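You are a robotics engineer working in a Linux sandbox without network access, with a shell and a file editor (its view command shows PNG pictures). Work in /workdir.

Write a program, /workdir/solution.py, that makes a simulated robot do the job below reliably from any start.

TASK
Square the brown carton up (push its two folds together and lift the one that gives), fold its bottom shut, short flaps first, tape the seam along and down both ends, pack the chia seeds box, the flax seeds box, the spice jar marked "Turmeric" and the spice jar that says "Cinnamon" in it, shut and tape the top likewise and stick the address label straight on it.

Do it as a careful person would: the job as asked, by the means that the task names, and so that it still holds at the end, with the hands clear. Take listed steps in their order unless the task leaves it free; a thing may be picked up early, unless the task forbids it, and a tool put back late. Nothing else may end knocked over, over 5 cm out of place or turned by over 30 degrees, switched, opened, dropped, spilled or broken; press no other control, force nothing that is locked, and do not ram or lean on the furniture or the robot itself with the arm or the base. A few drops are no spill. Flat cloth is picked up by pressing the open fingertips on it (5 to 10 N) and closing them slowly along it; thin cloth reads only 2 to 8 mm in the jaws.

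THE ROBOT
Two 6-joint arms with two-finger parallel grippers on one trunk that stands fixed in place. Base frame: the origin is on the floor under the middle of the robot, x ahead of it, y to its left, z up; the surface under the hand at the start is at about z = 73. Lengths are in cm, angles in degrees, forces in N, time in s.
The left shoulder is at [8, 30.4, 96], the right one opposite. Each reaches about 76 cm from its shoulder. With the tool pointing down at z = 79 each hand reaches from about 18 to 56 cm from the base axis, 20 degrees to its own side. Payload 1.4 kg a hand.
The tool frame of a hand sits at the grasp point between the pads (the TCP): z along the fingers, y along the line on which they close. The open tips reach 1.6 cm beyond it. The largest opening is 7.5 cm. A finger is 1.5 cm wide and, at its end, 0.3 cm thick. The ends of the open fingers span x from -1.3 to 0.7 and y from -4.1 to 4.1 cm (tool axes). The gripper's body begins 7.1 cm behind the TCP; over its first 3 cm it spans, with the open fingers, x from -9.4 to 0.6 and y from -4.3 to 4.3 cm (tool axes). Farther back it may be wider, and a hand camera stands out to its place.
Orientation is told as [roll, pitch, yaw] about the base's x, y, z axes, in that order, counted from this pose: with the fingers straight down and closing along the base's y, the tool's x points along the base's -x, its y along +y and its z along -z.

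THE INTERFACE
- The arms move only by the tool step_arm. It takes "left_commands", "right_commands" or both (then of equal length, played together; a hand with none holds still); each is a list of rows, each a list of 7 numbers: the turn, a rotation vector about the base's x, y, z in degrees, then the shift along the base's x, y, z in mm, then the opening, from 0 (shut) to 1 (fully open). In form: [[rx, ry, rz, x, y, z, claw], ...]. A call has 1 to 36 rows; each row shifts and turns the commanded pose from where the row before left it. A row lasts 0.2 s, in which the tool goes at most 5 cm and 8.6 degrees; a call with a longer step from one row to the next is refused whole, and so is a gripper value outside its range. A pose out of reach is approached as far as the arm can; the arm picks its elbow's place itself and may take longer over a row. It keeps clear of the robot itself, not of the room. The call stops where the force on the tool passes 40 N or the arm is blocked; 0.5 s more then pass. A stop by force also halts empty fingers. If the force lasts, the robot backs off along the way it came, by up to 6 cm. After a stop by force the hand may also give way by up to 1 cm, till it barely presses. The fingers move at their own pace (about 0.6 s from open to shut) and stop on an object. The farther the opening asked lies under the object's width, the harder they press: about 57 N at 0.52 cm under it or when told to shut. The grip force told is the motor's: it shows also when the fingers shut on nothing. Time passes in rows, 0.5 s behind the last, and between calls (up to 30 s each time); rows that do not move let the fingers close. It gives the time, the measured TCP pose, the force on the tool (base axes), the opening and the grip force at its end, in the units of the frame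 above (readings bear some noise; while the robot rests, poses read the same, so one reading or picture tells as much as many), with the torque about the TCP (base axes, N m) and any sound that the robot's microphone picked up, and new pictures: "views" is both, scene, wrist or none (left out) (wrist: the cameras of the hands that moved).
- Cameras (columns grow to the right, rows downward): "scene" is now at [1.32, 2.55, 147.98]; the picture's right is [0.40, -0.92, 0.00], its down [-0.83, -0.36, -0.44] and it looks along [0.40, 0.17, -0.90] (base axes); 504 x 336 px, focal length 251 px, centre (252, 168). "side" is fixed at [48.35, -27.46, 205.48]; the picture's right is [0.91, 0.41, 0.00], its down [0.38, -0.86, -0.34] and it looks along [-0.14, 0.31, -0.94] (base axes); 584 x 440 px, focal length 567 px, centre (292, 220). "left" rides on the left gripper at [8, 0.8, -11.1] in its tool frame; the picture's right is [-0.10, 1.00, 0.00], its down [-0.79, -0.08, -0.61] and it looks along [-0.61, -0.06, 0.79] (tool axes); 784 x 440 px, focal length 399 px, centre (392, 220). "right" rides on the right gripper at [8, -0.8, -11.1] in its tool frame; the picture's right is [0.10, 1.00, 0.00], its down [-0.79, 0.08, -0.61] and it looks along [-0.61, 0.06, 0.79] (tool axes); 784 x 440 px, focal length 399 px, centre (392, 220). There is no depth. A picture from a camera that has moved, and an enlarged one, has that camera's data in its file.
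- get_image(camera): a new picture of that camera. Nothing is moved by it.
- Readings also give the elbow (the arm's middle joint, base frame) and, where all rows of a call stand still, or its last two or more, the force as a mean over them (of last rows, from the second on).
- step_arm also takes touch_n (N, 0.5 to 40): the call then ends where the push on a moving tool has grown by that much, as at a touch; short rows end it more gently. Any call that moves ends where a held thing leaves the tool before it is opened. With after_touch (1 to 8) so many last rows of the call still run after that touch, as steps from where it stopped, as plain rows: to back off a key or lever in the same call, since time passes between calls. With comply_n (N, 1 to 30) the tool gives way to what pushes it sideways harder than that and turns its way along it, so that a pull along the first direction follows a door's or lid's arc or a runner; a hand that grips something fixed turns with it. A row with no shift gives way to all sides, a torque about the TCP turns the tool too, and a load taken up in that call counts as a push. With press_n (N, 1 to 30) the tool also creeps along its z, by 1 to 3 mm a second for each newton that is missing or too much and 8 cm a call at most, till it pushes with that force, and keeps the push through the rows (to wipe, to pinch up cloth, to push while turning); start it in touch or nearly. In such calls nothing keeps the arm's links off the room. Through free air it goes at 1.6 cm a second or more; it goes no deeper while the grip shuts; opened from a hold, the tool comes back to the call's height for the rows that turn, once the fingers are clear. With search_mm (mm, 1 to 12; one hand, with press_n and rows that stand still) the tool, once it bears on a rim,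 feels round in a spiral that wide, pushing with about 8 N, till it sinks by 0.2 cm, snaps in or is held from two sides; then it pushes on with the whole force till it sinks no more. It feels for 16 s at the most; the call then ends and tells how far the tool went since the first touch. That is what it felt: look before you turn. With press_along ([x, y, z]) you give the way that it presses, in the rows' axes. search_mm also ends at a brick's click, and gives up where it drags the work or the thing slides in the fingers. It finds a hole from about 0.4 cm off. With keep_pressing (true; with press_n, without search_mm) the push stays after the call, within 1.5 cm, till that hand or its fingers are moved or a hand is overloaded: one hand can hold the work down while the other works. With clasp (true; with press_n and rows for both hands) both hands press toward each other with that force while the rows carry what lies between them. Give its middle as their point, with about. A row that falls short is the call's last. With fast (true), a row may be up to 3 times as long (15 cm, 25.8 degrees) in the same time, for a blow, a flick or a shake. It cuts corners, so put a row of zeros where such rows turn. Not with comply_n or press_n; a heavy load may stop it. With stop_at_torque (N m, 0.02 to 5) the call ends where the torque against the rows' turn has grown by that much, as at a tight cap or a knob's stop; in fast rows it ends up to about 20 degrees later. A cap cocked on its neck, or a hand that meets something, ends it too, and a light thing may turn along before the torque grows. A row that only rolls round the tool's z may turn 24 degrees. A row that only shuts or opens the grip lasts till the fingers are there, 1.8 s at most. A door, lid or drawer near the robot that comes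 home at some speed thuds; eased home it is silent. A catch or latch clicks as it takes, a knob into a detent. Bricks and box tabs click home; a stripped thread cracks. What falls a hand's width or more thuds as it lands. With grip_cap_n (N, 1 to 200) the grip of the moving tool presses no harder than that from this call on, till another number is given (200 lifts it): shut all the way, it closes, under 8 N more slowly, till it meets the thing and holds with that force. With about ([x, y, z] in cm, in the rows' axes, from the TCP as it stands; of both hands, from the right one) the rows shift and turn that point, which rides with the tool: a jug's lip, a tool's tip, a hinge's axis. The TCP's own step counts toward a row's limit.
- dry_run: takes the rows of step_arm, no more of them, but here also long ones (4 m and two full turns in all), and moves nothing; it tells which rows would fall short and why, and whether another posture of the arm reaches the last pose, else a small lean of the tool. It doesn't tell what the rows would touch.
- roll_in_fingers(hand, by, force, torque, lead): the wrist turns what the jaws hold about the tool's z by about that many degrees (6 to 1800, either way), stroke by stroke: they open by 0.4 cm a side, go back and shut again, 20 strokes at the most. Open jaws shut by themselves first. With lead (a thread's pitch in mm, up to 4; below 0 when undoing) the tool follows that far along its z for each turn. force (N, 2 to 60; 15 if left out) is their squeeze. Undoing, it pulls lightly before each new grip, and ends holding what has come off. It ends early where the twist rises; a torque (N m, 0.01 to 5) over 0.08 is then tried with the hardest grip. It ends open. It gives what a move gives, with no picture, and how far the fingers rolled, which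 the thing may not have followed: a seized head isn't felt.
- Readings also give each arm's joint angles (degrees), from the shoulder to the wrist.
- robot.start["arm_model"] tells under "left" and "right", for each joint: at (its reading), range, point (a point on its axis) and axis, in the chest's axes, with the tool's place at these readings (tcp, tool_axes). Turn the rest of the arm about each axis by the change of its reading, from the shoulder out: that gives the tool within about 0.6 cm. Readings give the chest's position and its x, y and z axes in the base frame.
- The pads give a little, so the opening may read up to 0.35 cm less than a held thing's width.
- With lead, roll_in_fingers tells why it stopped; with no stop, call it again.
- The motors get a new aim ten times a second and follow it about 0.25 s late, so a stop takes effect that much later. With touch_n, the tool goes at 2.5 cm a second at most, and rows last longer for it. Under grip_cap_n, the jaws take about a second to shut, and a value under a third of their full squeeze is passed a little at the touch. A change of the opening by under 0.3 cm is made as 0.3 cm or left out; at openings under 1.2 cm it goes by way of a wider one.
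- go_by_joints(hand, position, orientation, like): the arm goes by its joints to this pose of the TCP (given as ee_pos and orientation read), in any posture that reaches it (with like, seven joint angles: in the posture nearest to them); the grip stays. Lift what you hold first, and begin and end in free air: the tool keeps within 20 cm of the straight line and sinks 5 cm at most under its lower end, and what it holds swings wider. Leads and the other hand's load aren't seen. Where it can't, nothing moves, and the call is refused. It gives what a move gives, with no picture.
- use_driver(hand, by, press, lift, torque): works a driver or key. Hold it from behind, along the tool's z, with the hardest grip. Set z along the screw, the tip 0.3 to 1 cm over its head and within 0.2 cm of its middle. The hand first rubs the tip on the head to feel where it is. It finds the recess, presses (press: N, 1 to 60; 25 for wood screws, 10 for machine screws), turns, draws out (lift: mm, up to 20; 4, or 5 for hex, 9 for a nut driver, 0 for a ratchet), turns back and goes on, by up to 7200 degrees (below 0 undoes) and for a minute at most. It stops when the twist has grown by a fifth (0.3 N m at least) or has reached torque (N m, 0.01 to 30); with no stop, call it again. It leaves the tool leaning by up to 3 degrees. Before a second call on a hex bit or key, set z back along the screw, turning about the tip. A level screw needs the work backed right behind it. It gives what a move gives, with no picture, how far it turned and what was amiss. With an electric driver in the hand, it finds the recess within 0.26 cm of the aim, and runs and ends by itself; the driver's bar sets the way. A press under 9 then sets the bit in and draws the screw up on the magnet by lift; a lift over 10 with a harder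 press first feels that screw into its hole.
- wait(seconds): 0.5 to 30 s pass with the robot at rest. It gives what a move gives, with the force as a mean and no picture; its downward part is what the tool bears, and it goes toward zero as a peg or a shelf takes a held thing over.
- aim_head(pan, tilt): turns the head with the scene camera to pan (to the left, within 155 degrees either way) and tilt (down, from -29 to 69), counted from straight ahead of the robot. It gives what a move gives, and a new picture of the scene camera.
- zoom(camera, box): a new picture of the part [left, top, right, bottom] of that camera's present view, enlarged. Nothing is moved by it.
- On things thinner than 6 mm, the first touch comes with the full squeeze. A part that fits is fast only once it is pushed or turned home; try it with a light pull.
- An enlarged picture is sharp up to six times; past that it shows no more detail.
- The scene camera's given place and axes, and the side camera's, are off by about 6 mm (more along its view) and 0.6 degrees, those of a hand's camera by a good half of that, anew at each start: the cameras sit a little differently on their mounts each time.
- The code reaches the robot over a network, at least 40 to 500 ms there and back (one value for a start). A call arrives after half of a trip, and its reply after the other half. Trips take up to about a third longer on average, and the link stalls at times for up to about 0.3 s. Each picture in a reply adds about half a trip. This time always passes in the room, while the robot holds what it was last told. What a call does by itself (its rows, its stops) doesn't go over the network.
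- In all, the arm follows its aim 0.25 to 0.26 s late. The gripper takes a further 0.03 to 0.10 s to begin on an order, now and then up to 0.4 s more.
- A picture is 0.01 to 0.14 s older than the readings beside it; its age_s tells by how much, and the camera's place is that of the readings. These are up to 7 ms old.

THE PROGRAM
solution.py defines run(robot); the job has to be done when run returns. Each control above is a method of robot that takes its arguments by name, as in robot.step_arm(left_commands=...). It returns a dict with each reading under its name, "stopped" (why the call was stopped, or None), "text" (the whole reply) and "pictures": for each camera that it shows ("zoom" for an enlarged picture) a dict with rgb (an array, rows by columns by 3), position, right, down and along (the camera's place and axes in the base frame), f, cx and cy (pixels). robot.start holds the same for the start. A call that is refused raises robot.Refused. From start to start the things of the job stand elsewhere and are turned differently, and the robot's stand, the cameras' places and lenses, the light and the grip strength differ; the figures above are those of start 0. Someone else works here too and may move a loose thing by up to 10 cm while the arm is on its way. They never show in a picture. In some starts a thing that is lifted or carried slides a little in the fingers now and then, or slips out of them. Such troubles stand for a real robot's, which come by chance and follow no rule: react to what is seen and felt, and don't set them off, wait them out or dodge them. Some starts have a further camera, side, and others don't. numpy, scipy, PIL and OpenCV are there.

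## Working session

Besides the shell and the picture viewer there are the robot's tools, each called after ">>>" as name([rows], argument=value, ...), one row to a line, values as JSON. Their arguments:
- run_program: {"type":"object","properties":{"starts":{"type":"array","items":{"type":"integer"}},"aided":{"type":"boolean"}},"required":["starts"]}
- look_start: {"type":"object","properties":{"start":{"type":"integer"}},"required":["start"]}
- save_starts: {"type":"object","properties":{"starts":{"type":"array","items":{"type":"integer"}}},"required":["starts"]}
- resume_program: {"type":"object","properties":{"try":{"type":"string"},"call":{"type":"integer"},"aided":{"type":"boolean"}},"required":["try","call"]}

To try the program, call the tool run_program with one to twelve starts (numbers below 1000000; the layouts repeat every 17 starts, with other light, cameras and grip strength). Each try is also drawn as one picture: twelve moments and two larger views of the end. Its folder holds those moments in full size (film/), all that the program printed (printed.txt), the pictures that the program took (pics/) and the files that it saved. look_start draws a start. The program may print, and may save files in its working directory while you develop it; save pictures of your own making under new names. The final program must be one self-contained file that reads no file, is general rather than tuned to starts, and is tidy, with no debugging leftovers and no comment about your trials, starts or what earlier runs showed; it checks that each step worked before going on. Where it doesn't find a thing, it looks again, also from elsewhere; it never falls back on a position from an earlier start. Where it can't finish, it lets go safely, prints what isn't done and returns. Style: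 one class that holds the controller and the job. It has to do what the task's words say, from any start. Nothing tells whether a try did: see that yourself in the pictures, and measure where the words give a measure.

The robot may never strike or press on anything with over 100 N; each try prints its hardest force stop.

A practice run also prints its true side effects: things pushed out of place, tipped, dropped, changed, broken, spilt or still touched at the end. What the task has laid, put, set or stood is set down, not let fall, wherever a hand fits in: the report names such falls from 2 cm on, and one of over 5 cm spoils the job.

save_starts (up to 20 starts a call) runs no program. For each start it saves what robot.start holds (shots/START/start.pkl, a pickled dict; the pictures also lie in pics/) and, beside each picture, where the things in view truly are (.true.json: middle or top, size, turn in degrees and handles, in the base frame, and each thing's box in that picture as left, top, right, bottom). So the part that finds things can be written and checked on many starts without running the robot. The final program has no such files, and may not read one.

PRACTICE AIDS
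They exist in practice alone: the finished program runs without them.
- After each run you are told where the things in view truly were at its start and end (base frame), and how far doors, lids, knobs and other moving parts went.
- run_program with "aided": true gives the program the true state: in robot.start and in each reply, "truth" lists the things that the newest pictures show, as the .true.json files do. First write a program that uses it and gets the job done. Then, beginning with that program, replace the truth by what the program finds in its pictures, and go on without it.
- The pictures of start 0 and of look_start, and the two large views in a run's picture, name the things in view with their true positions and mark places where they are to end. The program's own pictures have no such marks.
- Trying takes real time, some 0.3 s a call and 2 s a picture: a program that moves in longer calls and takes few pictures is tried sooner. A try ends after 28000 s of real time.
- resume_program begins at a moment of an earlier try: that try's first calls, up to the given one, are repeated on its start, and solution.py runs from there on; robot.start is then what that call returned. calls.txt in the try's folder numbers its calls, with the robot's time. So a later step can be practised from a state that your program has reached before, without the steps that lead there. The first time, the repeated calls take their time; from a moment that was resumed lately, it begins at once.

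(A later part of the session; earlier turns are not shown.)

```bash
cd /workdir && sed -n 1,60p src/f_survey.py; sed -n 118,228p src/f_survey.py; grep -n "^def tones" -A8 src/b_vision.py; grep -n "^def overlap" -A22 src/b_vision.py
```

```text
    # ------------------------------------------------------------ finding things

    def take_tone_of_wood(self, picture):
        image = top_view(picture, table_grid((24, -70), (72, 45), .5, TABLE))
        self.wood = np.nanmedian(image[abs(image[..., 1] - np.nanpercentile(image[..., 1], 30)) < .06], 0)

    def find_furniture(self, picture):
        """The trays, the table's near edge and the card that stands behind the goods."""
        points = table_grid((16, -80), (80, 60), .5, TABLE + .3)
        image = top_view(picture, points)
        paleness = self.paleness(image)
        wooden = cv2.morphologyEx((abs(paleness) < .35).astype(np.uint8), cv2.MORPH_OPEN, np.ones((3, 3)))
        self.table_edge = np.median(points[wooden.argmax(0), 0, 0][abs(points[0, :, 1] + 18) < 20])
        on_table = np.isfinite(paleness) & (points[..., 0] > self.table_edge)
        places = best_places(np.where(on_table, (abs(paleness - .1) > .45) - .5, -.3), points, TRAY_SIZE, 6, 1.5)
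        fits = [fit_model([picture], tray_model, place, (1.5, 1.5, 4)) for place in places if 25 < place[0] < 64]
        self.solids['trays'] = []
        for side in (1, -1):
            values, quality = max((fit for fit in fits if side * (fit[0][1] + 18) > 0), key=lambda f: f[1], default=(0, 0))
            if quality < .25:
                raise Trouble('did not find the trays')
            self.solids['trays'] += tray_model(values)[1]
        off_trays = np.min([box_distance(points, tray) for tray in self.solids['trays']], 0) > 1
        bright = (paleness > .7) & (image[..., 0] > self.wood[0] - .1) & off_trays & (abs(points[..., 1] - 12) < 18)
        bright = cv2.morphologyEx((bright & (points[..., 0] > 50)).astype(np.uint8), cv2.MORPH_OPEN, np.ones((3, 3)))
        foot = points[bright.argmax(0), np.arange(bright.shape[1])][bright.any(0)]
        self.solids['card'] = []
        if len(foot) > 20:
            half = len(foot) // 2
            steps = foot[half:2 * half] - foot[:half]
            slope = np.median(steps[:, 0] / steps[:, 1])
            frame = standing(np.median(foot[:, 0] - slope * foot[:, 1]), 0, -math.degrees(math.atan(slope)))
            self.solids['card'] = [box(frame, (-.5, foot[0, 1] - 3, 0), (25, 50, 30))]

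    def find_flat_carton(self, picture):
        self.take_tone_of_wood(picture)
        points = table_grid((18, -60), (76, 20), .4, TABLE + .8)
        paleness = self.paleness(top_view(picture, points))
        evidence = np.where(paleness > .65, -.1, paleness.clip(-.2, .4))
        guesses = [(x - WIDTH / 2 * cos(yaw - half_turn), y - WIDTH / 2 * sin(yaw - half_turn), yaw - half_turn)
                   for x, y, yaw in best_places(evidence, points, (LENGTH + WIDTH, HEIGHT + 2 * FLAP), 2)
                   for half_turn in (0, 180)]
        values, quality = fit_best([picture], lambda v: outline(carton_solids(lying_carton(*v, 2))), guesses,
                                   (1, 1, 4), keep=2)
        if quality < .2:
            raise Trouble('did not find the carton')
        self.carton = lying_carton(*values, 2)

    def find_gun(self, picture):
        points = table_grid((18, -80), (76, -20), .4, GUN_LEVEL)
        orange = (self.paleness(top_view(picture, points)) < -.6).astype(np.float32)
        (x, y, _), = best_places(orange, points, (11, 11), 1, yaws=[0])
        guesses = [(*(x, y) - apply(turn(Z, yaw), ROLL)[:2], yaw) for yaw in range(-60, 61, 12)]
        values, quality = fit_best([picture], lying_gun_model, guesses, (1.5, 1.5, 5))
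        if quality < .35:
            raise Trouble('did not find the tape gun')
        self.things['tape gun'] = values
        self.solids['tape gun'] = gun_solids(standing(*values, GUN_LEVEL))

            frame, half = self.solids['trays'][0]
            outer, inner = (silhouette(picture, [(frame, half + (margin, margin, 0))]) for margin in (.5, -1))
            explained = (silhouette(picture, others) | outer & ~inner).astype(np.float32)
            picture.update(explained=cv2.dilate(explained, np.ones((5, 5))), fields={})
        sizes = self.dropped.get(name, [self.sizes[name]])
        quality, values, size = max(((*fit, size) for size in sizes for fit in self.match_thing(name, size, picture)),
                                    key=lambda fit: fit[0], default=(0, None, None))
        self.note('found', name, quality, values, size)
        if quality < (.17 if name in self.dropped else .1):
            raise Trouble('did not find the ' + name)
        self.sizes[name] = size
        self.note_thing(name, values)

    def survey(self):
        """Looks the table over, calibrates cameras and arms, and finds everything."""
        self.head = self.call('aim_head', pan=-5, tilt=63)['pictures']['scene']
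        self.park()
        reference = self.overview()
        self.search(self.find_flat_carton, reference, WORK_SPOT)
        views = self.hand_views('left', WORK_SPOT) + self.hand_views('right', WORK_SPOT)
        self.calibrate(reference, views)
        self.find_all(seen_from(reference, camera_pose(reference) @ self.head_error))
        self.solids['unknown'] = []
        self.calibrate(reference, views, self.touch_table('left') + self.touch_table('right'))
        self.find_all(self.overview())

    def find_all(self, picture):
        self.search(self.find_flat_carton, picture, WORK_SPOT)
        self.find_furniture(picture)
        self.search(self.find_gun, picture, self.solids['trays'][1][0][:3, 3])
        self.find_things(THINGS, picture)

    def find_things(self, names, picture):
        for name in sorted(names, key=lambda name: name in self.dropped):
            self.search(lambda view: self.find_thing(name, view), picture, self.solids['trays'][0][0][:3, 3])

    def look(self, points, scale=3):
        """A picture of the points from the head that knows what hides them."""
        balls = [self.balls(hand, self.hand_angles(hand), self.width(hand)) for hand in SIDE]
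        return dict(self.photo(points, scale), balls=tuple(np.concatenate(part) for part in zip(*balls)))

    def clear_view(self, points):
        """Takes the arms out of the head's sight of the points."""
        for hand in SIDE:
            centres, radii = self.balls(hand)
            if hidden(self.head['position'], points, [], (centres, radii + 1.5)).any():
                self.park(hand)

    def for_carton(self, picture):
        """The picture with what else stands in it, its tape, and each pixel's likeness: 1 for card or tape, -1 for table."""
        others = [solid for name in (*THINGS, 'tape gun') for solid in self.solids[name]]
        image = cv2.GaussianBlur(tones(picture['rgb']), (0, 0), 1)
        likeness = np.interp(self.paleness(image), (-.8, -.55, -.4, .08, .2, .62, .8), (1, 0, -1, -1, 1, 1, -.1))
        likeness *= np.interp(image[..., 0] - np.median(image[..., 0]), (-1, -.5), (0, 1))
        likeness = cv2.morphologyEx(likeness.astype(np.float32), cv2.MORPH_OPEN, np.ones((4, 4)))
        off_table = box(np.eye(4), (10, -90, TABLE - .1), (self.table_edge + .5, 60, TABLE))
        likeness *= uncovered(picture) * ~silhouette(picture, [off_table, *others])
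        tape = (self.paleness(image) < -.6) & (likeness > 0)
        return dict(picture, solids=others, likeness=likeness, tape=tape.astype(np.float32))

    @staticmethod
    def fit_carton(picture, carton, reach=2., turned=4., skew=3., flaps=0.):
        """Corrects a state's pose, skew and upper flaps, which may be off by so much. Returns how well it fits, and it."""
        def changed(values):
            return dict(moved(carton, (*values[:2], 0), values[2]), skew=carton['skew'] + values[3],
                        upper=carton['upper'] + values[4:])

        def model(values):
            return outline(carton_solids(changed(values)))

        steps = np.arange(-2 * reach, 2 * reach + .1, .6)
        offsets = np.column_stack(grid(steps, steps, [0]))
        guesses = []
        for yaw in np.linspace(-2, 2, 2 * int(turned / 2) + 1) * turned:
            scores = scan(picture, model, np.r_[0, 0, yaw, np.zeros(5)], offsets)
            guess = np.r_[offsets[scores.argmax(), :2], yaw, np.zeros(5)]
            guesses.append((scores.max() + overlap(picture, model(guess)[1]) / 2, guess))
        guesses = [guess for _, guess in sorted(guesses, key=lambda guess: -guess[0])[:3]] + [np.zeros(8)]
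        spread = np.r_[.8, .8, 3, np.r_[skew, np.broadcast_to(flaps, 4)] * (not carton.get('taped'))] + .01
        values, _ = fit_best([picture], model, guesses, spread, keep=2)
        doubt = 0
        for wall in () if carton.get('taped') else (uppermost(carton),) if lying(carton) else (NEAR, FAR):
            angle = flute_angle(picture, changed(values), wall)
            if angle is not None and (angle < -12 or not lying(carton)):
                values[4 + wall], spread[4 + wall] = angle - carton['upper'][wall], .01
            elif not lying(carton) and changed(values)['upper'][wall] < 65:
                doubt += .08
        values, quality = fit_model([picture], model, values, spread / 8, (.08,))
        return quality + carton_overlap(picture, changed(values)) - doubt, changed(values)

    def find_carton(self, *states):
        """Searches the table for the carton, which is in one of some states or in a variant of them."""
        self.park()
        picture = self.for_carton(self.look(corners(box(np.eye(4), (18, -46, TABLE), (72, 16, TABLE + 20)))))
        coarse, guesses = shrunk(picture, 3), []
        for state in itertools.chain(*map(variants, states)):
            state = moved(state, (WORK_SPOT - state['frame'][:3, 3]) * (1, 1, 0))
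            state = moved(state, slide_over(coarse, carton_solids(state)))
            turns = [moved(state, yaw=yaw) for yaw in range(-90, 90, 10)]
            turns = [moved(turned, slide_over(coarse, carton_solids(turned))) for turned in turns]
            guesses += sorted(((carton_overlap(coarse, turned), turned) for turned in turns), key=lambda guess: -guess[0])[:2]
        fits = [self.fit_carton(picture, guess, .6, 2.5, 7 * (guess['lower'].min() < 80),
                                12 * (guess['upper'] < 85) * (not lying(guess)))
                for _, guess in sorted(guesses, key=lambda guess: -guess[0])[:8]]
        quality, carton = max(fits, key=lambda fit: fit[0])
        self.note('SEARCH', quality, carton)
        if quality < .9:
            raise Trouble('lost sight of the carton')
        self.carton = carton

    def check_carton(self, *others, **spreads):
3:def tones(rgb):
4-    """Lightness, blueness and greenness; the last two hardly change with the strength of the light."""
5-    mix = np.array([[1 / 3, -1, -.5], [1 / 3, 0, 1], [1 / 3, 1, -.5]], np.float32)
6-    return np.log(rgb.astype(np.float32) + 8) @ mix
7-
8-
9-def edge_field(picture, blur):
10-    """How clearly an edge runs through each pixel, as a vector that points at twice the angle of its normal.
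11-
153:def overlap(picture, solids):
154-    """How well boxes cover the pixels of a picture that look like them, and no others; 1 at best."""
155-    inside, likeness = silhouette(picture, solids), picture['likeness']
156-    depth = (solids[0][0][:3, 3] - picture['position']) @ picture['along']
157-    away = cv2.distanceTransform((~inside).astype(np.uint8), cv2.DIST_L2, 3) * depth / picture['f']
158-    around = (away > .45) & (away < 3.5)
159-    return (likeness[inside].sum() - likeness[around].clip(0, 1).sum()) / (abs(likeness[inside]).sum() + 50)
160-
161-
162-def carton_overlap(picture, carton):
163-    """The overlap of a carton, less if its tape is not to be seen, or if tape is seen on one that lies or stands open."""
164-    solids = carton_solids(carton)
165-    inside = silhouette(picture, solids)
166-    shows_tape = picture['tape'][inside].sum() > .08 * abs(picture['likeness'][inside]).sum()
167-    at_odds = not shows_tape if carton.get('taped') else shows_tape and carton['upper'].max() < 30
168-    return overlap(picture, solids) - .3 * at_odds
169-
170-
171-def slide_over(picture, solids):
172-    """The level shift that lays boxes best over the pixels that look like them."""
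173-    mask, middle = silhouette(picture, solids), np.mean([frame[:3, 3] for frame, _ in solids], 0)
174-    left, top, width, height = cv2.boundingRect(mask.astype(np.uint8))
175-    fit = cv2.matchTemplate(picture['likeness'], mask[top:top + height, left:left + width].astype(np.float32), cv2.TM_CCORR)
```

```bash
cd /workdir && grep -n "def paleness" -A5 src/*.py; grep -n "paleness\|self.wood" src/*.py | cut -c1-170 | grep -v "^src/f_survey.py:\(1[0-9]\|2[0-9]\|3[0-9]\):"; cat tools/data.py; cat > /tmp/a.py <<'EOF'
from S import *
ims=[]
for run,call,nums in (('131_start213',66,range(145,149)),('131_start222',128,range(230,234))):
    b=bot(run,call); p=mosaic(run,nums,b); q=b.for_carton(dict(p,balls=(np.zeros((1,3)),np.ones(1))))
    im=cv2.GaussianBlur(tones(p['rgb']),(0,0),1); pal=b.paleness(im)
    print(b.wood)
    ims+=[p['rgb'],cv2.applyColorMap((np.clip(pal+.2,0,.8)*318).astype(np.uint8),cv2.COLORMAP_JET)[...,::-1],((q['likeness']+1)*127).astype(np.uint8)]
sheet(ims,3,.55)
EOF
./py /tmp/a.py
```

```text
src/e_calibrate.py:93:    def paleness(self, image):
src/e_calibrate.py-94-        """0 for the table's wood, about .35 for the carton and 1 for the trays."""
src/e_calibrate.py-95-        return (image[..., 1] - self.wood[1]) / .57
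src/c_control.py:32:        self.wood = None
src/d_capture.py:69:            trouble, wood = error, self.wood
src/d_capture.py:78:        self.wood = wood
src/e_calibrate.py:67:                raised = abs(self.paleness(image) - .1) > .55
src/e_calibrate.py:93:    def paleness(self, image):
src/e_calibrate.py:95:        return (image[..., 1] - self.wood[1]) / .57
src/f_survey.py:6:        self.wood = np.nanmedian(image[abs(image[..., 1] - np.nanpercentile(image[..., 1], 30)) < .06], 0)
src/f_survey.py:40:        evidence = np.where(paleness > .65, -.1, paleness.clip(-.2, .4))
src/f_survey.py:52:        orange = (self.paleness(top_view(picture, points)) < -.6).astype(np.float32)
src/f_survey.py:88:        bare_tray = (off_tray < .1) & (abs(self.paleness(image) - 1) < .3)
src/f_survey.py:170:        likeness = np.interp(self.paleness(image), (-.8, -.55, -.4, .08, .2, .62, .8), (1, 0, -1, -1, 1, 1, -.1))
src/f_survey.py:175:        tape = (self.paleness(image) < -.6) & (likeness > 0)
from S import *
import re
def samples(run):
    """(bot, picture, logged fit, truth text) for each logged measurement of the carton"""
    calls=[l.split()[-1] for l in open(f'runs/{run}/calls.txt')]
    Z_=sorted(int(f.split('/')[-1].split('_')[0]) for f in glob.glob(f'runs/{run}/pics/*_zoom.png'))
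    zi=np.cumsum([c=='zoom' for c in calls])-1
    sts=sorted(int(f.split('st_')[-1][:4]) for f in glob.glob(f'runs/{run}/st_*'))
    for l in open(f'runs/{run}/log.txt'):
        m=re.match(r'\s+(m|SEARCH) q=(\S+) at \[(.*?)\] yaw (\S+) skew (\S+) up \[(.*?)\] \[(\d+)\](.*)',l)
        if not m: continue
        n=int(m[7]); k=n-2 if calls[n-1]!='zoom' else n-1; N=[]
        while calls[k]=='zoom': N.insert(0,Z_[zi[k]]); k-=1
        if not N: continue
        st=max(s for s in sts if s<=n or s==sts[0]); b=bot(run,st); stage=sts.index(max([s for s in sts if s<n] or sts[:1]))+1
        p=np.array(m[3].split(),float); yaw=float(m[4]); lying=abs(p[2]-79.85)<.3
        f=shift(p)@turn(Z,yaw)@(turn(X,90) if lying else np.eye(4))
        b.carton=dict(frame=f,skew=float(m[5]),upper=np.array(m[6].split(),float),lower=np.full(4,90.*(stage>=6 and (lying or p[2]<80))))
        yield b,mosaic(run,N,b),dict(run=run,call=n,q=float(m[2]),kind=m[1],truth=m[8],stage=stage)
def pic(run, call):
    calls=[l.split()[-1] for l in open(f'runs/{run}/calls.txt')]
    Z_=sorted(int(f.split('/')[-1].split('_')[0]) for f in glob.glob(f'runs/{run}/pics/*_zoom.png'))
    zi=np.cumsum([c=='zoom' for c in calls])-1
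    k=call-1; N=[]
    while calls[k]=='zoom': N.insert(0,Z_[zi[k]]); k-=1
    return mosaic(run,N)['rgb']
[ 4.17 -0.74  0.07]
[ 4.35 -0.66  0.09]
```

View /workdir/view/a.png

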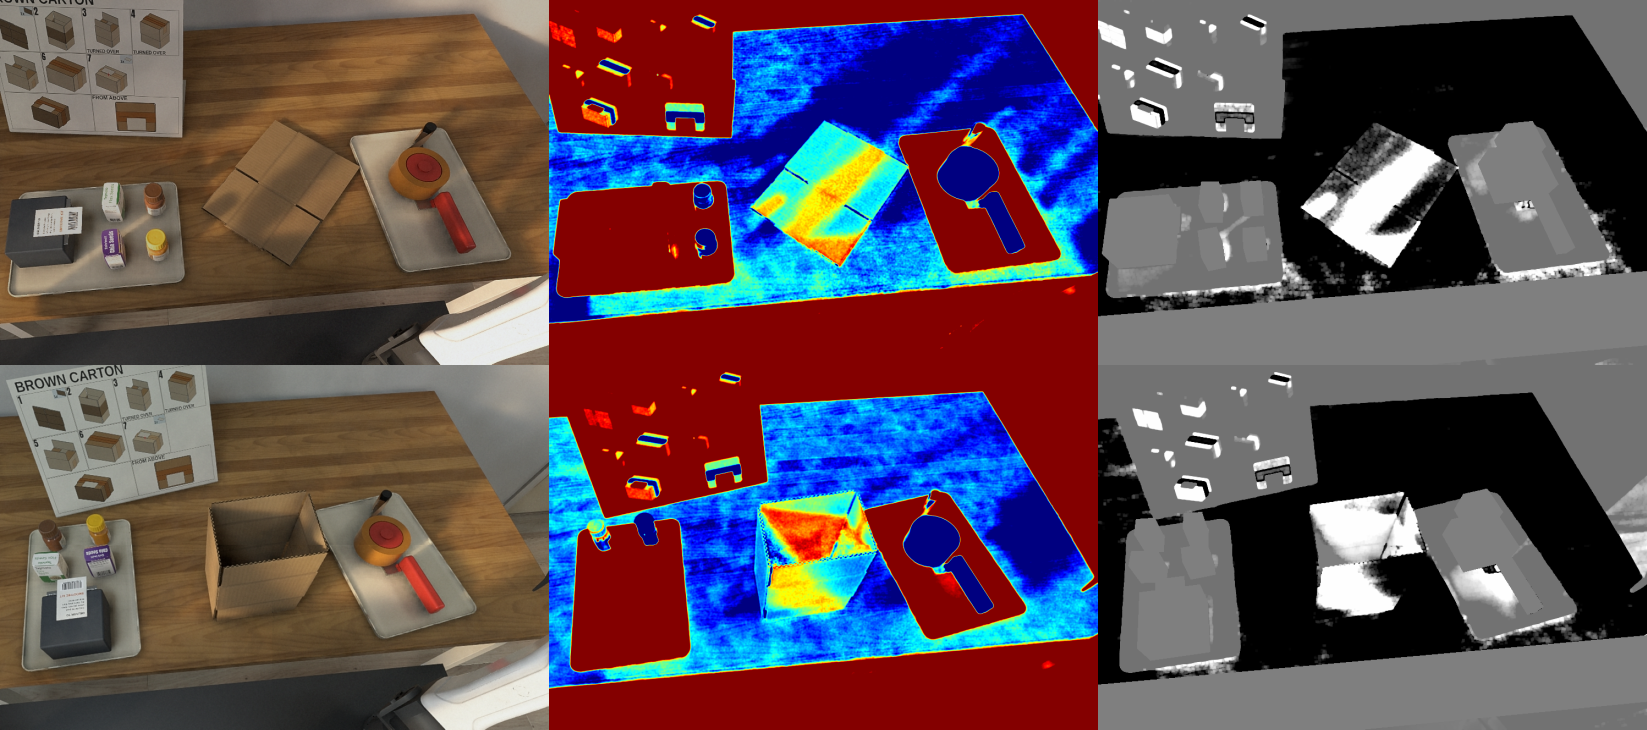

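```bash
cd /workdir && cat > tools/coll.py <<'EOF'
from tools.data import *
out=[]
for d in sorted(glob.glob('runs/131_start*')+glob.glob('runs/130_start*')+glob.glob('runs/128_start206')+glob.glob('runs/128_start207')+glob.glob('runs/128_start199')):
    last=None
    for b,p,info in samples(d[5:]):
        if info['run']=='131_start222' and info['call']>141: b.carton=last
        last=b.carton
        if info['stage']==6 and not lying(b.carton) and b.carton['frame'][2,3]>80 or info['stage']>=15: b.carton['taped']=True
        b.head=None
        out.append(({k:b.__dict__[k] for k in ('carton','solids','wood','table_edge')},p,info))
keep('/tmp/coll',out); print(len(out))
EOF
./py tools/coll.py; cat > /tmp/a.py <<'EOF'
from S import *
D=fetch('/tmp/coll.pkl'); b=Dev(Still(0)); H={}
for st,p,info in D:
    b.__dict__.update(st); im=cv2.GaussianBlur(tones(p['rgb']),(0,0),1); pal=b.paleness(im)
    ins=silhouette(p,carton_solids(b.carton)).astype(np.uint8)
    inner=cv2.erode(ins,np.ones((7,7)))>0; far=cv2.dilate(ins,np.ones((70,70)))>0
    tab=far&~(cv2.dilate(ins,np.ones((9,9)))>0)&~silhouette(p,[(f,h+1) for f,h in b.solids['trays']+b.solids['card']])&(abs(pal)<.45)
    L=im[...,0]-np.median(im[...,0][abs(pal)<.1])
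    h=H.setdefault(info['run'][-3:],np.zeros((2,100,100)))
    for k,m in enumerate((inner,tab)): h[k]+=np.histogram2d(-L[m],pal[m],100,((-1,1.5),(-.5,.8)))[0]
ims=[]
for n,h in H.items():
    v=np.clip(np.log1p(h/h.sum((1,2),keepdims=True)*2e4)/5.5,0,1); im=(np.dstack([v[0],v[1],v[1]])*255).astype(np.uint8)
    im=cv2.resize(im,None,fx=2.6,fy=2.6); im[104,:]=90; im[:,100]=90; im[:,128]=(160,160,0); ims.append(label(im,n))
sheet(ims,6)
EOF
./py /tmp/a.py
```

```text
284/workdir/S.py:49: RuntimeWarning: invalid value encountered in cast
  im*=min(1.6,235/np.percentile(im,99.5)); p=dict(T[0],rgb=im.clip(0,255).astype(np.uint8),cx=cx,cy=cy)
```

View /workdir/view/a.png

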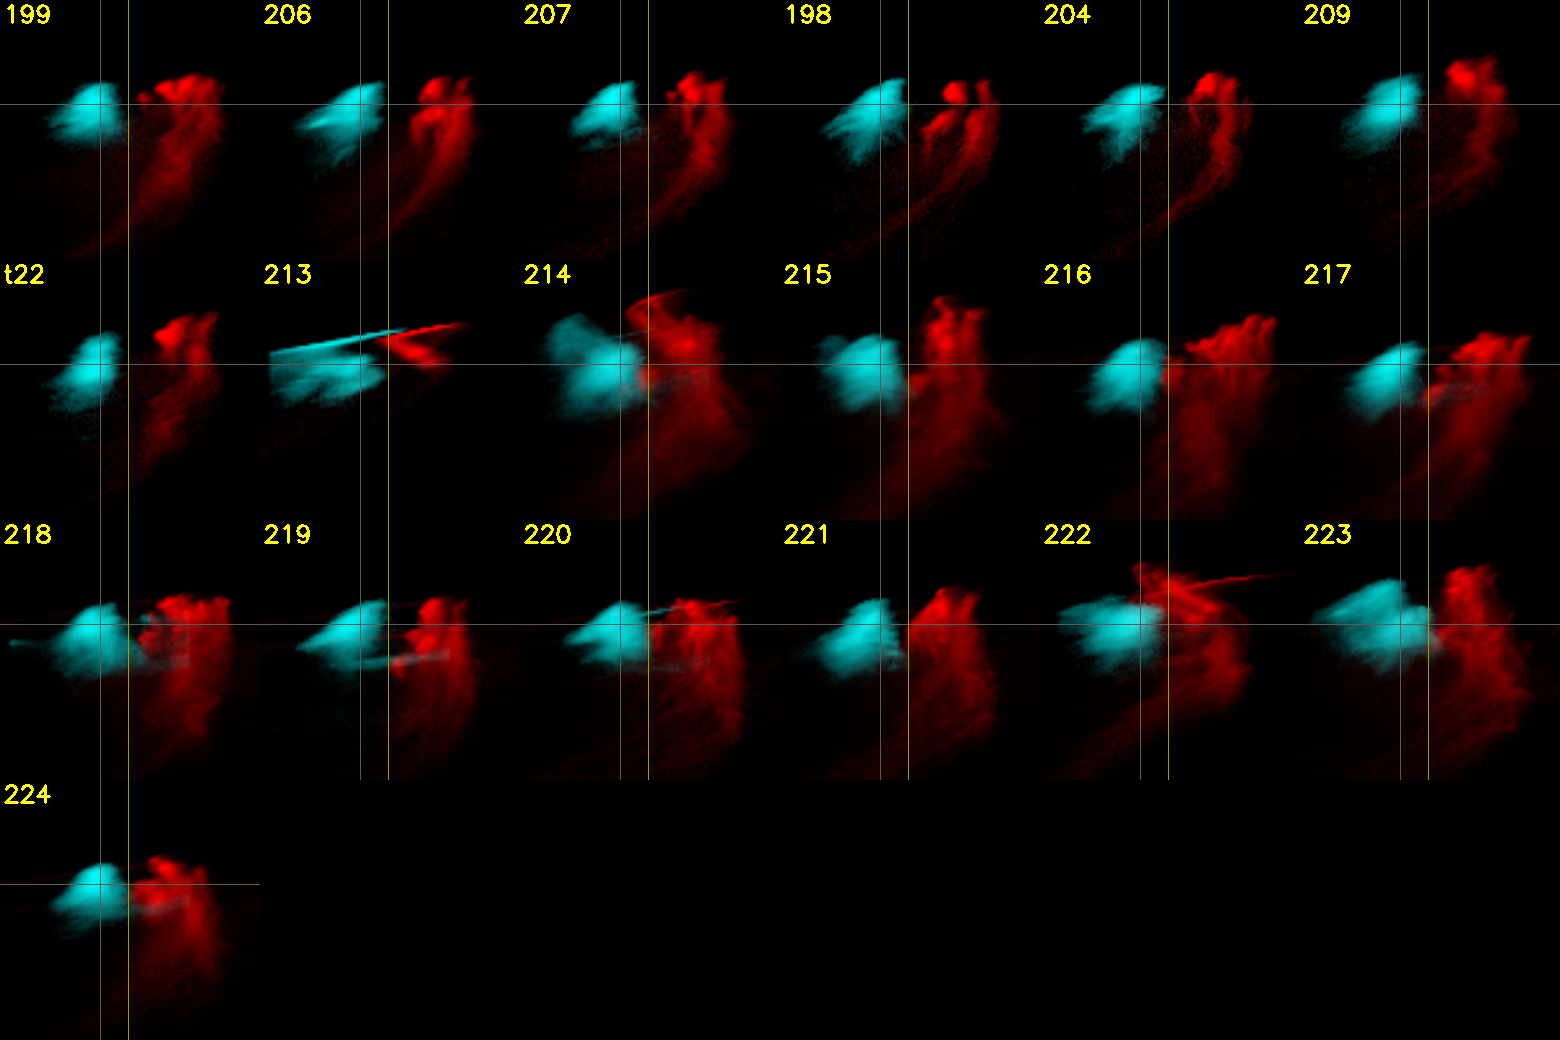

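```bash
cd /workdir && cat > /tmp/a.py <<'EOF'
from S import *
D=fetch('/tmp/coll.pkl'); b=Dev(Still(0)); R={}
V=[(0,0,.08,.2),(.6,.12,.08,.2),(.8,.1,.08,.2),(.8,.15,.06,.17),(1.,.15,.05,.17),(.6,.05,.08,.18)]
for st,p,info in D:
    b.__dict__.update(st); p=dict(p,balls=(np.zeros((1,3)),np.ones(1))); q=b.for_carton(p)
    im=cv2.GaussianBlur(tones(p['rgb']),(0,0),1); pal=b.paleness(im)
    L=im[...,0]-np.median(im[...,0][abs(pal)<.1]); row=[]
    for k,l0,lo,hi in V:
        g=np.maximum(pal,np.minimum(pal+k*np.maximum(L-l0,0)*(pal>-.3),.4))
        lk=np.interp(g,(-.8,-.55,-.4,lo,hi,.62,.8),(1,0,-1,-1,1,1,-.1))*np.interp(im[...,0]-np.median(im[...,0]),(-1,-.5),(0,1))
        lk=cv2.morphologyEx(lk.astype(np.float32),cv2.MORPH_OPEN,np.ones((4,4)))*(q['likeness']!=0)
        qq=dict(q,likeness=lk); row.append((overlap(qq,carton_solids(b.carton)),max(overlap(qq,carton_solids(moved(b.carton,o))) for o in ((3,0,0),(-3,0,0)))))
    R.setdefault(info['run'][-3:],[]).append(row)
for n,r in R.items():
    r=np.array(r); print(n,len(r),' | '.join('%.2f %.2f d%.2f'%(r[:,k,0].min(),np.median(r[:,k,0]),(r[:,k,0]-r[:,k,1]).mean()) for k in range(len(V))))
EOF
./py /tmp/a.py
```

```text
199 7 0.88 0.91 d0.28 | 0.88 0.91 d0.28 | 0.88 0.91 d0.28 | 0.88 0.91 d0.28 | 0.89 0.92 d0.28 | 0.88 0.91 d0.28
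206 7 0.92 0.93 d0.31 | 0.92 0.93 d0.31 | 0.92 0.93 d0.31 | 0.92 0.94 d0.30 | 0.93 0.94 d0.30 | 0.92 0.93 d0.31
207 6 0.87 0.89 d0.29 | 0.87 0.89 d0.29 | 0.87 0.89 d0.29 | 0.88 0.90 d0.29 | 0.89 0.90 d0.29 | 0.88 0.89 d0.29
198 3 0.93 0.96 d0.28 | 0.93 0.96 d0.28 | 0.93 0.96 d0.28 | 0.94 0.96 d0.27 | 0.95 0.96 d0.27 | 0.94 0.96 d0.28
204 3 0.87 0.93 d0.23 | 0.87 0.93 d0.23 | 0.87 0.93 d0.23 | 0.88 0.93 d0.23 | 0.88 0.94 d0.23 | 0.87 0.93 d0.23
209 5 0.91 0.95 d0.28 | 0.91 0.95 d0.28 | 0.91 0.95 d0.28 | 0.92 0.96 d0.28 | 0.93 0.96 d0.28 | 0.92 0.95 d0.28
t22 5 0.94 0.97 d0.29 | 0.94 0.97 d0.29 | 0.94 0.97 d0.28 | 0.95 0.97 d0.29 | 0.95 0.97 d0.29 | 0.94 0.97 d0.28
213 4 0.93 0.94 d0.38 | 0.94 0.94 d0.37 | 0.93 0.93 d0.37 | 0.94 0.94 d0.37 | 0.93 0.93 d0.37 | 0.93 0.93 d0.37
214 31 0.52 0.71 d0.33 | 0.64 0.84 d0.34 | 0.64 0.84 d0.34 | 0.76 0.88 d0.36 | 0.78 0.89 d0.36 | 0.67 0.85 d0.35
215 22 0.75 0.88 d0.37 | 0.75 0.88 d0.37 | 0.75 0.89 d0.37 | 0.76 0.91 d0.37 | 0.77 0.91 d0.36 | 0.76 0.90 d0.37
216 21 0.81 0.90 d0.39 | 0.81 0.90 d0.39 | 0.81 0.90 d0.39 | 0.82 0.93 d0.40 | 0.83 0.94 d0.40 | 0.81 0.92 d0.39
217 21 0.76 0.86 d0.35 | 0.76 0.86 d0.35 | 0.76 0.86 d0.35 | 0.77 0.89 d0.36 | 0.78 0.89 d0.36 | 0.77 0.87 d0.35
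218 24 0.79 0.91 d0.35 | 0.79 0.92 d0.35 | 0.79 0.92 d0.36 | 0.79 0.92 d0.34 | 0.79 0.92 d0.33 | 0.79 0.92 d0.35
219 25 0.88 0.93 d0.38 | 0.88 0.93 d0.38 | 0.88 0.92 d0.38 | 0.89 0.94 d0.38 | 0.89 0.94 d0.37 | 0.88 0.93 d0.38
220 22 0.79 0.89 d0.34 | 0.79 0.89 d0.34 | 0.79 0.89 d0.34 | 0.79 0.90 d0.32 | 0.79 0.90 d0.31 | 0.79 0.90 d0.33
221 21 0.77 0.88 d0.37 | 0.77 0.88 d0.37 | 0.77 0.88 d0.37 | 0.78 0.90 d0.36 | 0.78 0.91 d0.36 | 0.77 0.89 d0.37
222 10 0.32 0.57 d0.24 | 0.70 0.77 d0.26 | 0.74 0.80 d0.27 | 0.75 0.81 d0.27 | 0.77 0.83 d0.28 | 0.77 0.82 d0.27
223 24 0.69 0.83 d0.29 | 0.69 0.85 d0.29 | 0.69 0.84 d0.29 | 0.67 0.86 d0.26 | 0.66 0.85 d0.26 | 0.67 0.85 d0.29
224 23 0.85 0.93 d0.36 | 0.85 0.93 d0.36 | 0.85 0.93 d0.36 | 0.88 0.94 d0.35 | 0.89 0.94 d0.35 | 0.86 0.93 d0.36
```

```bash
cd /workdir && sed -i 's/        if not N: continue/        N=N[-4:] if len(N)>5 or m[1]=="SEARCH" else N\n        if not N: continue/' tools/data.py && ./py tools/coll.py && ./py /tmp/a.py | grep -e ^21[348] -e ^22
```

```text
284
213 4 0.34 0.35 d0.25 | 0.96 0.96 d0.38 | 0.96 0.96 d0.38 | 0.96 0.96 d0.38 | 0.96 0.96 d0.38 | 0.96 0.96 d0.38
214 31 0.53 0.74 d0.34 | 0.70 0.85 d0.35 | 0.71 0.85 d0.35 | 0.77 0.89 d0.36 | 0.78 0.90 d0.36 | 0.75 0.87 d0.35
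218 24 0.79 0.91 d0.35 | 0.79 0.92 d0.35 | 0.79 0.92 d0.35 | 0.79 0.92 d0.33 | 0.79 0.92 d0.33 | 0.79 0.92 d0.35
220 22 0.79 0.90 d0.34 | 0.79 0.90 d0.34 | 0.79 0.90 d0.34 | 0.79 0.90 d0.32 | 0.79 0.91 d0.31 | 0.79 0.90 d0.34
221 21 0.77 0.88 d0.37 | 0.77 0.88 d0.37 | 0.77 0.88 d0.37 | 0.78 0.90 d0.36 | 0.78 0.91 d0.36 | 0.77 0.89 d0.37
222 10 0.32 0.37 d0.21 | 0.75 0.80 d0.27 | 0.79 0.83 d0.28 | 0.80 0.83 d0.28 | 0.82 0.85 d0.28 | 0.81 0.84 d0.28
223 24 0.69 0.83 d0.28 | 0.69 0.85 d0.29 | 0.69 0.84 d0.29 | 0.67 0.86 d0.26 | 0.66 0.85 d0.25 | 0.67 0.85 d0.29
224 23 0.85 0.93 d0.36 | 0.85 0.93 d0.36 | 0.85 0.93 d0.36 | 0.88 0.94 d0.35 | 0.89 0.94 d0.35 | 0.86 0.93 d0.36
```

```bash
cd /workdir && cat > /tmp/e.py <<'EOF'
from tools.ed import sub
f='src/f_survey.py'
sub(f,'''        """The picture with what else stands in it, its tape, and each pixel's likeness: 1 for card or tape, -1 for table."""
''','''        """The picture with what else stands in it, its tape, and each pixel's likeness: 1 for card or tape, -1 for table.

        Card is paler than the wood or, where warm sunlight gives it the wood's hue, much lighter.
        """
''')
sub(f,'''        likeness = np.interp(self.paleness(image), (-.8, -.55, -.4, .08, .2, .62, .8), (1, 0, -1, -1, 1, 1, -.1))
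        likeness *= np.interp(image[..., 0] - np.median(image[..., 0]), (-1, -.5), (0, 1))
''','''        lightness, paleness = image[..., 0], self.paleness(image)
        sunlit = np.maximum(lightness - np.median(lightness[abs(paleness) < .1]) - .1, 0) * (abs(paleness) < .3)
        hue = np.maximum(paleness, np.minimum(paleness + .8 * sunlit, .4))
        likeness = np.interp(hue, (-.8, -.55, -.4, .07, .18, .62, .8), (1, 0, -1, -1, 1, 1, -.1))
        likeness *= np.interp(lightness - np.median(lightness), (-1, -.5), (0, 1))
''')
sub(f,"tape = (self.paleness(image) < -.6) & (likeness > 0)","tape = (paleness < -.6) & (likeness > 0)")
sub(f,'''        fits = [self.fit_carton(picture, guess, .6, 2.5, 7 * (guess['lower'].min() < 80),
                                12 * (guess['upper'] < 85) * (not lying(guess)))
                for _, guess in sorted(guesses, key=lambda guess: -guess[0])[:8]]
''','''        guesses = [states[0]] + [guess for _, guess in sorted(guesses, key=lambda guess: -guess[0])[:8]]
        fits = [self.fit_carton(picture, guess, .6, 2.5, 7 * (guess['lower'].min() < 80),
                                12 * (guess['upper'] < 85) * (not lying(guess))) for guess in guesses]
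''')
sub(f,"        if quality < .9:\n            raise Trouble('lost","        if quality < .9 - max(self.whim - .12, 0):\n            raise Trouble('lost")
sub(f,"orange = (self.paleness(top_view(picture, points)) < -.6).astype(np.float32)","orange = np.interp(self.paleness(top_view(picture, points)), (-1, -.4), (1, 0)).astype(np.float32)")
EOF
PYTHONPATH=. python3 /tmp/e.py; grep -n "^def best_places" -A18 src/b_vision.py; ls shots | wc -l
```

```text
242:def best_places(evidence, points, size, count, against=2.5, yaws=range(0, 180, 5)):
243-    """Where (x, y, yaw) a rectangle covers more of the evidence than a band around it does."""
244-    pitch = points[1, 0, 0] - points[0, 0, 0]
245-    reach = int((np.hypot(*size) / 2 + against) / pitch) + 1
246-    u, v = np.mgrid[-reach:reach + 1, -reach:reach + 1] * pitch
247-    scores = []
248-    for yaw in yaws:
249-        beyond = np.maximum(abs(u * cos(yaw) + v * sin(yaw)) - size[0] / 2, abs(v * cos(yaw) - u * sin(yaw)) - size[1] / 2)
250-        inside, band = beyond < 0, (beyond >= 0) & (beyond < against)
251-        kernel = inside / inside.sum() - band / band.sum()
252-        scores.append(cv2.filter2D(np.nan_to_num(evidence).astype(np.float32), -1, kernel.astype(np.float32)))
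253-    scores, places = np.array(scores), []
254-    for _ in range(count):
255-        k, i, j = np.unravel_index(scores.argmax(), scores.shape)
256-        places.append(np.array([*points[i, j, :2], yaws[k]]))
257-        scores[:, np.linalg.norm(points - points[i, j], axis=-1) < .8 * min(size)] = -9
258-    return places
259-
260-
57
```

>>> save_starts(starts=[1000,1001,1002,1003,1004,1005,1006,1007,1008,1009,1010,1011,1012,1013,1014,1015,1016,1017,1018,1019])

```text
shots/1000: start.pkl, pics/000_scene.true.json, pics/000_right.true.json, pics/000_left.true.json, pics/000_side.true.json
shots/1001: start.pkl, pics/000_scene.true.json, pics/000_right.true.json, pics/000_left.true.json, pics/000_side.true.json
shots/1002: start.pkl, pics/000_scene.true.json, pics/000_right.true.json, pics/000_left.true.json, pics/000_side.true.json
shots/1003: start.pkl, pics/000_scene.true.json, pics/000_right.true.json, pics/000_left.true.json, pics/000_side.true.json
shots/1004: start.pkl, pics/000_scene.true.json, pics/000_right.true.json, pics/000_left.true.json, pics/000_side.true.json
shots/1005: start.pkl, pics/000_scene.true.json, pics/000_right.true.json, pics/000_left.true.json, pics/000_side.true.json
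shots/1006: start.pkl, pics/000_scene.true.json, pics/000_right.true.json, pics/000_left.true.json, pics/000_side.true.json
shots/1007: start.pkl, pics/000_scene.true.json, pics/000_right.true.json, pics/000_left.true.json, pics/000_side.true.json
shots/1008: start.pkl, pics/000_scene.true.json, pics/000_right.true.json, pics/000_left.true.json, pics/000_side.true.json
shots/1009: start.pkl, pics/000_scene.true.json, pics/000_right.true.json, pics/000_left.true.json, pics/000_side.true.json
shots/1010: start.pkl, pics/000_scene.true.json, pics/000_right.true.json, pics/000_left.true.json, pics/000_side.true.json
shots/1011: start.pkl, pics/000_scene.true.json, pics/000_right.true.json, pics/000_left.true.json, pics/000_side.true.json
shots/1012: start.pkl, pics/000_scene.true.json, pics/000_right.true.json, pics/000_left.true.json, pics/000_side.true.json
shots/1013: start.pkl, pics/000_scene.true.json, pics/000_right.true.json, pics/000_left.true.json, pics/000_side.true.json
shots/1014: start.pkl, pics/000_scene.true.json, pics/000_right.true.json, pics/000_left.true.json, pics/000_side.true.json
shots/1015: start.pkl, pics/000_scene.true.json, pics/000_right.true.json, pics/000_left.true.json, pics/000_side.true.json
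shots/1016: start.pkl, pics/000_scene.true.json, pics/000_right.true.json, pics/000_left.true.json, pics/000_side.true.json
shots/1017: start.pkl, pics/000_scene.true.json, pics/000_right.true.json, pics/000_left.true.json, pics/000_side.true.json
shots/1018: start.pkl, pics/000_scene.true.json, pics/000_right.true.json, pics/000_left.true.json, pics/000_side.true.json
shots/1019: start.pkl, pics/000_scene.true.json, pics/000_right.true.json, pics/000_left.true.json, pics/000_side.true.json
```

>>> save_starts(starts=[1020,1021,1022,1023,1024,1025,1026,1027,1028,1029,1030,1031,1032,1033,1034,1035,1036,1037,1038,1039])

```text
shots/1020: start.pkl, pics/000_scene.true.json, pics/000_right.true.json, pics/000_left.true.json, pics/000_side.true.json
shots/1021: start.pkl, pics/000_scene.true.json, pics/000_right.true.json, pics/000_left.true.json, pics/000_side.true.json
shots/1022: start.pkl, pics/000_scene.true.json, pics/000_right.true.json, pics/000_left.true.json, pics/000_side.true.json
shots/1023: start.pkl, pics/000_scene.true.json, pics/000_right.true.json, pics/000_left.true.json, pics/000_side.true.json
shots/1024: start.pkl, pics/000_scene.true.json, pics/000_right.true.json, pics/000_left.true.json, pics/000_side.true.json
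shots/1025: start.pkl, pics/000_scene.true.json, pics/000_right.true.json, pics/000_left.true.json, pics/000_side.true.json
shots/1026: start.pkl, pics/000_scene.true.json, pics/000_right.true.json, pics/000_left.true.json, pics/000_side.true.json
shots/1027: start.pkl, pics/000_scene.true.json, pics/000_right.true.json, pics/000_left.true.json, pics/000_side.true.json
shots/1028: start.pkl, pics/000_scene.true.json, pics/000_right.true.json, pics/000_left.true.json, pics/000_side.true.json
shots/1029: start.pkl, pics/000_scene.true.json, pics/000_right.true.json, pics/000_left.true.json, pics/000_side.true.json
shots/1030: start.pkl, pics/000_scene.true.json, pics/000_right.true.json, pics/000_left.true.json, pics/000_side.true.json
shots/1031: start.pkl, pics/000_scene.true.json, pics/000_right.true.json, pics/000_left.true.json, pics/000_side.true.json
shots/1032: start.pkl, pics/000_scene.true.json, pics/000_right.true.json, pics/000_left.true.json, pics/000_side.true.json
shots/1033: start.pkl, pics/000_scene.true.json, pics/000_right.true.json, pics/000_left.true.json, pics/000_side.true.json
shots/1034: start.pkl, pics/000_scene.true.json, pics/000_right.true.json, pics/000_left.true.json, pics/000_side.true.json
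shots/1035: start.pkl, pics/000_scene.true.json, pics/000_right.true.json, pics/000_left.true.json, pics/000_side.true.json
shots/1036: start.pkl, pics/000_scene.true.json, pics/000_right.true.json, pics/000_left.true.json, pics/000_side.true.json
shots/1037: start.pkl, pics/000_scene.true.json, pics/000_right.true.json, pics/000_left.true.json, pics/000_side.true.json
shots/1038: start.pkl, pics/000_scene.true.json, pics/000_right.true.json, pics/000_left.true.json, pics/000_side.true.json
shots/1039: start.pkl, pics/000_scene.true.json, pics/000_right.true.json, pics/000_left.true.json, pics/000_side.true.json
```

>>> save_starts(starts=[1040,1041,1042,1043,1044,1045,1046,1047,1048,1049,1050,1051,1052,1053,1054,1055,1056,1057,1058,1059])

```text
shots/1040: start.pkl, pics/000_scene.true.json, pics/000_right.true.json, pics/000_left.true.json, pics/000_side.true.json
shots/1041: start.pkl, pics/000_scene.true.json, pics/000_right.true.json, pics/000_left.true.json, pics/000_side.true.json
shots/1042: start.pkl, pics/000_scene.true.json, pics/000_right.true.json, pics/000_left.true.json, pics/000_side.true.json
shots/1043: start.pkl, pics/000_scene.true.json, pics/000_right.true.json, pics/000_left.true.json, pics/000_side.true.json
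shots/1044: start.pkl, pics/000_scene.true.json, pics/000_right.true.json, pics/000_left.true.json, pics/000_side.true.json
shots/1045: start.pkl, pics/000_scene.true.json, pics/000_right.true.json, pics/000_left.true.json, pics/000_side.true.json
shots/1046: start.pkl, pics/000_scene.true.json, pics/000_right.true.json, pics/000_left.true.json, pics/000_side.true.json
shots/1047: start.pkl, pics/000_scene.true.json, pics/000_right.true.json, pics/000_left.true.json, pics/000_side.true.json
shots/1048: start.pkl, pics/000_scene.true.json, pics/000_right.true.json, pics/000_left.true.json, pics/000_side.true.json
shots/1049: start.pkl, pics/000_scene.true.json, pics/000_right.true.json, pics/000_left.true.json, pics/000_side.true.json
shots/1050: start.pkl, pics/000_scene.true.json, pics/000_right.true.json, pics/000_left.true.json, pics/000_side.true.json
shots/1051: start.pkl, pics/000_scene.true.json, pics/000_right.true.json, pics/000_left.true.json, pics/000_side.true.json
shots/1052: start.pkl, pics/000_scene.true.json, pics/000_right.true.json, pics/000_left.true.json, pics/000_side.true.json
shots/1053: start.pkl, pics/000_scene.true.json, pics/000_right.true.json, pics/000_left.true.json, pics/000_side.true.json
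shots/1054: start.pkl, pics/000_scene.true.json, pics/000_right.true.json, pics/000_left.true.json, pics/000_side.true.json
shots/1055: start.pkl, pics/000_scene.true.json, pics/000_right.true.json, pics/000_left.true.json, pics/000_side.true.json
shots/1056: start.pkl, pics/000_scene.true.json, pics/000_right.true.json, pics/000_left.true.json, pics/000_side.true.json
shots/1057: start.pkl, pics/000_scene.true.json, pics/000_right.true.json, pics/000_left.true.json, pics/000_side.true.json
shots/1058: start.pkl, pics/000_scene.true.json, pics/000_right.true.json, pics/000_left.true.json, pics/000_side.true.json
shots/1059: start.pkl, pics/000_scene.true.json, pics/000_right.true.json, pics/000_left.true.json, pics/000_side.true.json
```

>>> save_starts(starts=[1060,1061,1062,1063,1064,1065,1066,1067,1068,1069,1070,1071,1072,1073,1074,1075,182,213,214,222])

```text
shots/1060: start.pkl, pics/000_scene.true.json, pics/000_right.true.json, pics/000_left.true.json, pics/000_side.true.json
shots/1061: start.pkl, pics/000_scene.true.json, pics/000_right.true.json, pics/000_left.true.json, pics/000_side.true.json
shots/1062: start.pkl, pics/000_scene.true.json, pics/000_right.true.json, pics/000_left.true.json, pics/000_side.true.json
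shots/1063: start.pkl, pics/000_scene.true.json, pics/000_right.true.json, pics/000_left.true.json, pics/000_side.true.json
shots/1064: start.pkl, pics/000_scene.true.json, pics/000_right.true.json, pics/000_left.true.json, pics/000_side.true.json
shots/1065: start.pkl, pics/000_scene.true.json, pics/000_right.true.json, pics/000_left.true.json, pics/000_side.true.json
shots/1066: start.pkl, pics/000_scene.true.json, pics/000_right.true.json, pics/000_left.true.json, pics/000_side.true.json
shots/1067: start.pkl, pics/000_scene.true.json, pics/000_right.true.json, pics/000_left.true.json, pics/000_side.true.json
shots/1068: start.pkl, pics/000_scene.true.json, pics/000_right.true.json, pics/000_left.true.json, pics/000_side.true.json
shots/1069: start.pkl, pics/000_scene.true.json, pics/000_right.true.json, pics/000_left.true.json, pics/000_side.true.json
shots/1070: start.pkl, pics/000_scene.true.json, pics/000_right.true.json, pics/000_left.true.json, pics/000_side.true.json
shots/1071: start.pkl, pics/000_scene.true.json, pics/000_right.true.json, pics/000_left.true.json, pics/000_side.true.json
shots/1072: start.pkl, pics/000_scene.true.json, pics/000_right.true.json, pics/000_left.true.json, pics/000_side.true.json
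shots/1073: start.pkl, pics/000_scene.true.json, pics/000_right.true.json, pics/000_left.true.json, pics/000_side.true.json
shots/1074: start.pkl, pics/000_scene.true.json, pics/000_right.true.json, pics/000_left.true.json, pics/000_side.true.json
shots/1075: start.pkl, pics/000_scene.true.json, pics/000_right.true.json, pics/000_left.true.json, pics/000_side.true.json
shots/182: start.pkl, pics/000_scene.true.json, pics/000_right.true.json, pics/000_left.true.json, pics/000_side.true.json
shots/213: start.pkl, pics/000_scene.true.json, pics/000_right.true.json, pics/000_left.true.json, pics/000_side.true.json
shots/214: start.pkl, pics/000_scene.true.json, pics/000_right.true.json, pics/000_left.true.json, pics/000_side.true.json
shots/222: start.pkl, pics/000_scene.true.json, pics/000_right.true.json, pics/000_left.true.json, pics/000_side.true.json
```

```bash
cd /workdir && cat > /tmp/e.py <<'EOF'
from tools.ed import sub
sub('src/f_survey.py','''        sunlit = np.maximum(lightness - np.median(lightness[abs(paleness) < .1]) - .1, 0) * (abs(paleness) < .3)
''','''        wooden = abs(paleness) < abs(paleness).min() + .1
        sunlit = np.maximum(lightness - np.median(lightness[wooden]) - .1, 0) * (abs(paleness) < .3)
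''')
EOF
PYTHONPATH=. python3 /tmp/e.py; cat > /tmp/a.py <<'EOF'
from S import *
rows=[]; P={}
for d in glob.glob('shots/*/start.pkl'):
    s=int(d.split('/')[1]); p=pickle.load(open(d,'rb'))['pictures']['scene']; p={k:np.array(v) if isinstance(v,list) else v for k,v in p.items()}
    pts=table_grid((30,-40),(62,30),.5,TABLE); im=top_view(p,pts); bl=im[...,1]; w=np.nanpercentile(bl,25)
    m=(bl<w+.1)&(bl>w-.35); M=cv2.GaussianBlur(m.astype(np.float32),(0,0),4); sm=cv2.GaussianBlur(np.where(m[...,None],im,0).astype(np.float32),(0,0),4)/(M[...,None]+1e-6); ok=M>.7
    lo,hi=np.percentile(sm[ok],[3,97],axis=0); g=p['rgb'].astype(np.float32)
    noise=np.median(abs((g-cv2.GaussianBlur(g,(0,0),1))@np.array([1,-2,1.])))
    G=g.mean(2); sharp=np.percentile(abs(cv2.Laplacian(G,-1)),99.5)/np.percentile(abs(cv2.Laplacian(cv2.GaussianBlur(G,(0,0),1.5),-1)),99.5)
    rows.append((s,np.median(im[m][:,0]),w,np.median(im[m][:,2]),hi[0]-lo[0],hi[1]-lo[1],noise,sharp)); P[s]=p['rgb']
R=np.array(rows); names='s light blue green dlight dblue noise sharp'.split(); pick=[]
for k in range(1,8):
    o=R[np.argsort(R[:,k])]; print(names[k],'low',[(int(r[0]),round(r[k],2)) for r in o[:4].tolist()],'med %.2f'%np.median(R[:,k]),'high',[(int(r[0]),round(r[k],2)) for r in o[-7:].tolist()])
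    pick+=[int(o[0,0])]*(k in(1,2,7))+[int(x) for x in o[-(4 if k in (4,5) else 1):,0]]*(k!=7)
print(R[np.isin(R[:,0],(182,213,214,222))])
pick=list(dict.fromkeys(pick))[:16]; sheet([label(P[s].copy(),s) for s in pick],4,.75)
EOF
./py /tmp/a.py
```

```text
light low [(2, 4.35), (1017, 4.36), (1011, 4.37), (111, 4.39)] med 4.65 high [(1033, 4.82), (1041, 4.82), (126, 4.87), (1060, 4.87), (1002, 4.93), (13, 4.94), (15, 5.06)]
blue low [(1017, -1.14), (1021, -1.01), (1007, -0.81), (1015, -0.8)] med -0.65 high [(1013, -0.45), (130, -0.44), (1003, -0.43), (1014, -0.42), (136, -0.41), (1047, -0.39), (113, -0.38)]
green low [(1042, 0.03), (113, 0.04), (1017, 0.04), (1022, 0.04)] med 0.07 high [(1001, 0.1), (1007, 0.1), (117, 0.1), (13, 0.1), (1011, 0.1), (100, 0.11), (1056, 0.12)]
dlight low [(1012, 0.19), (1011, 0.19), (139, 0.2), (1068, 0.21)] med 0.32 high [(1060, 0.53), (117, 0.53), (10, 0.55), (1031, 0.55), (138, 0.56), (214, 0.59), (1066, 0.65)]
dblue low [(1041, 0.04), (123, 0.05), (13, 0.05), (1075, 0.05)] med 0.11 high [(1072, 0.26), (1036, 0.27), (1039, 0.27), (1031, 0.27), (1065, 0.28), (104, 0.29), (138, 0.3)]
noise low [(1043, 0.54), (137, 0.55), (1067, 0.55), (1013, 0.55)] med 0.74 high [(102, 1.32), (1071, 1.33), (1069, 1.34), (1039, 1.35), (122, 1.37), (1052, 1.39), (1070, 1.4)]
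sharp low [(222, 6.46), (127, 6.49), (106, 6.5), (1052, 6.55)] med 10.77 high [(1050, 16.41), (126, 16.54), (0, 16.75), (132, 17.06), (113, 17.21), (1006, 17.23), (1017, 18.67)]
[[213.     4.51  -0.76   0.07   0.39   0.2    1.14  10.84]
 [182.     4.57  -0.7    0.09   0.28   0.19   0.56   8.71]
 [222.     4.58  -0.63   0.08   0.39   0.18   0.94   6.46]
 [214.     4.64  -0.63   0.05   0.59   0.2    0.64   8.99]]
```

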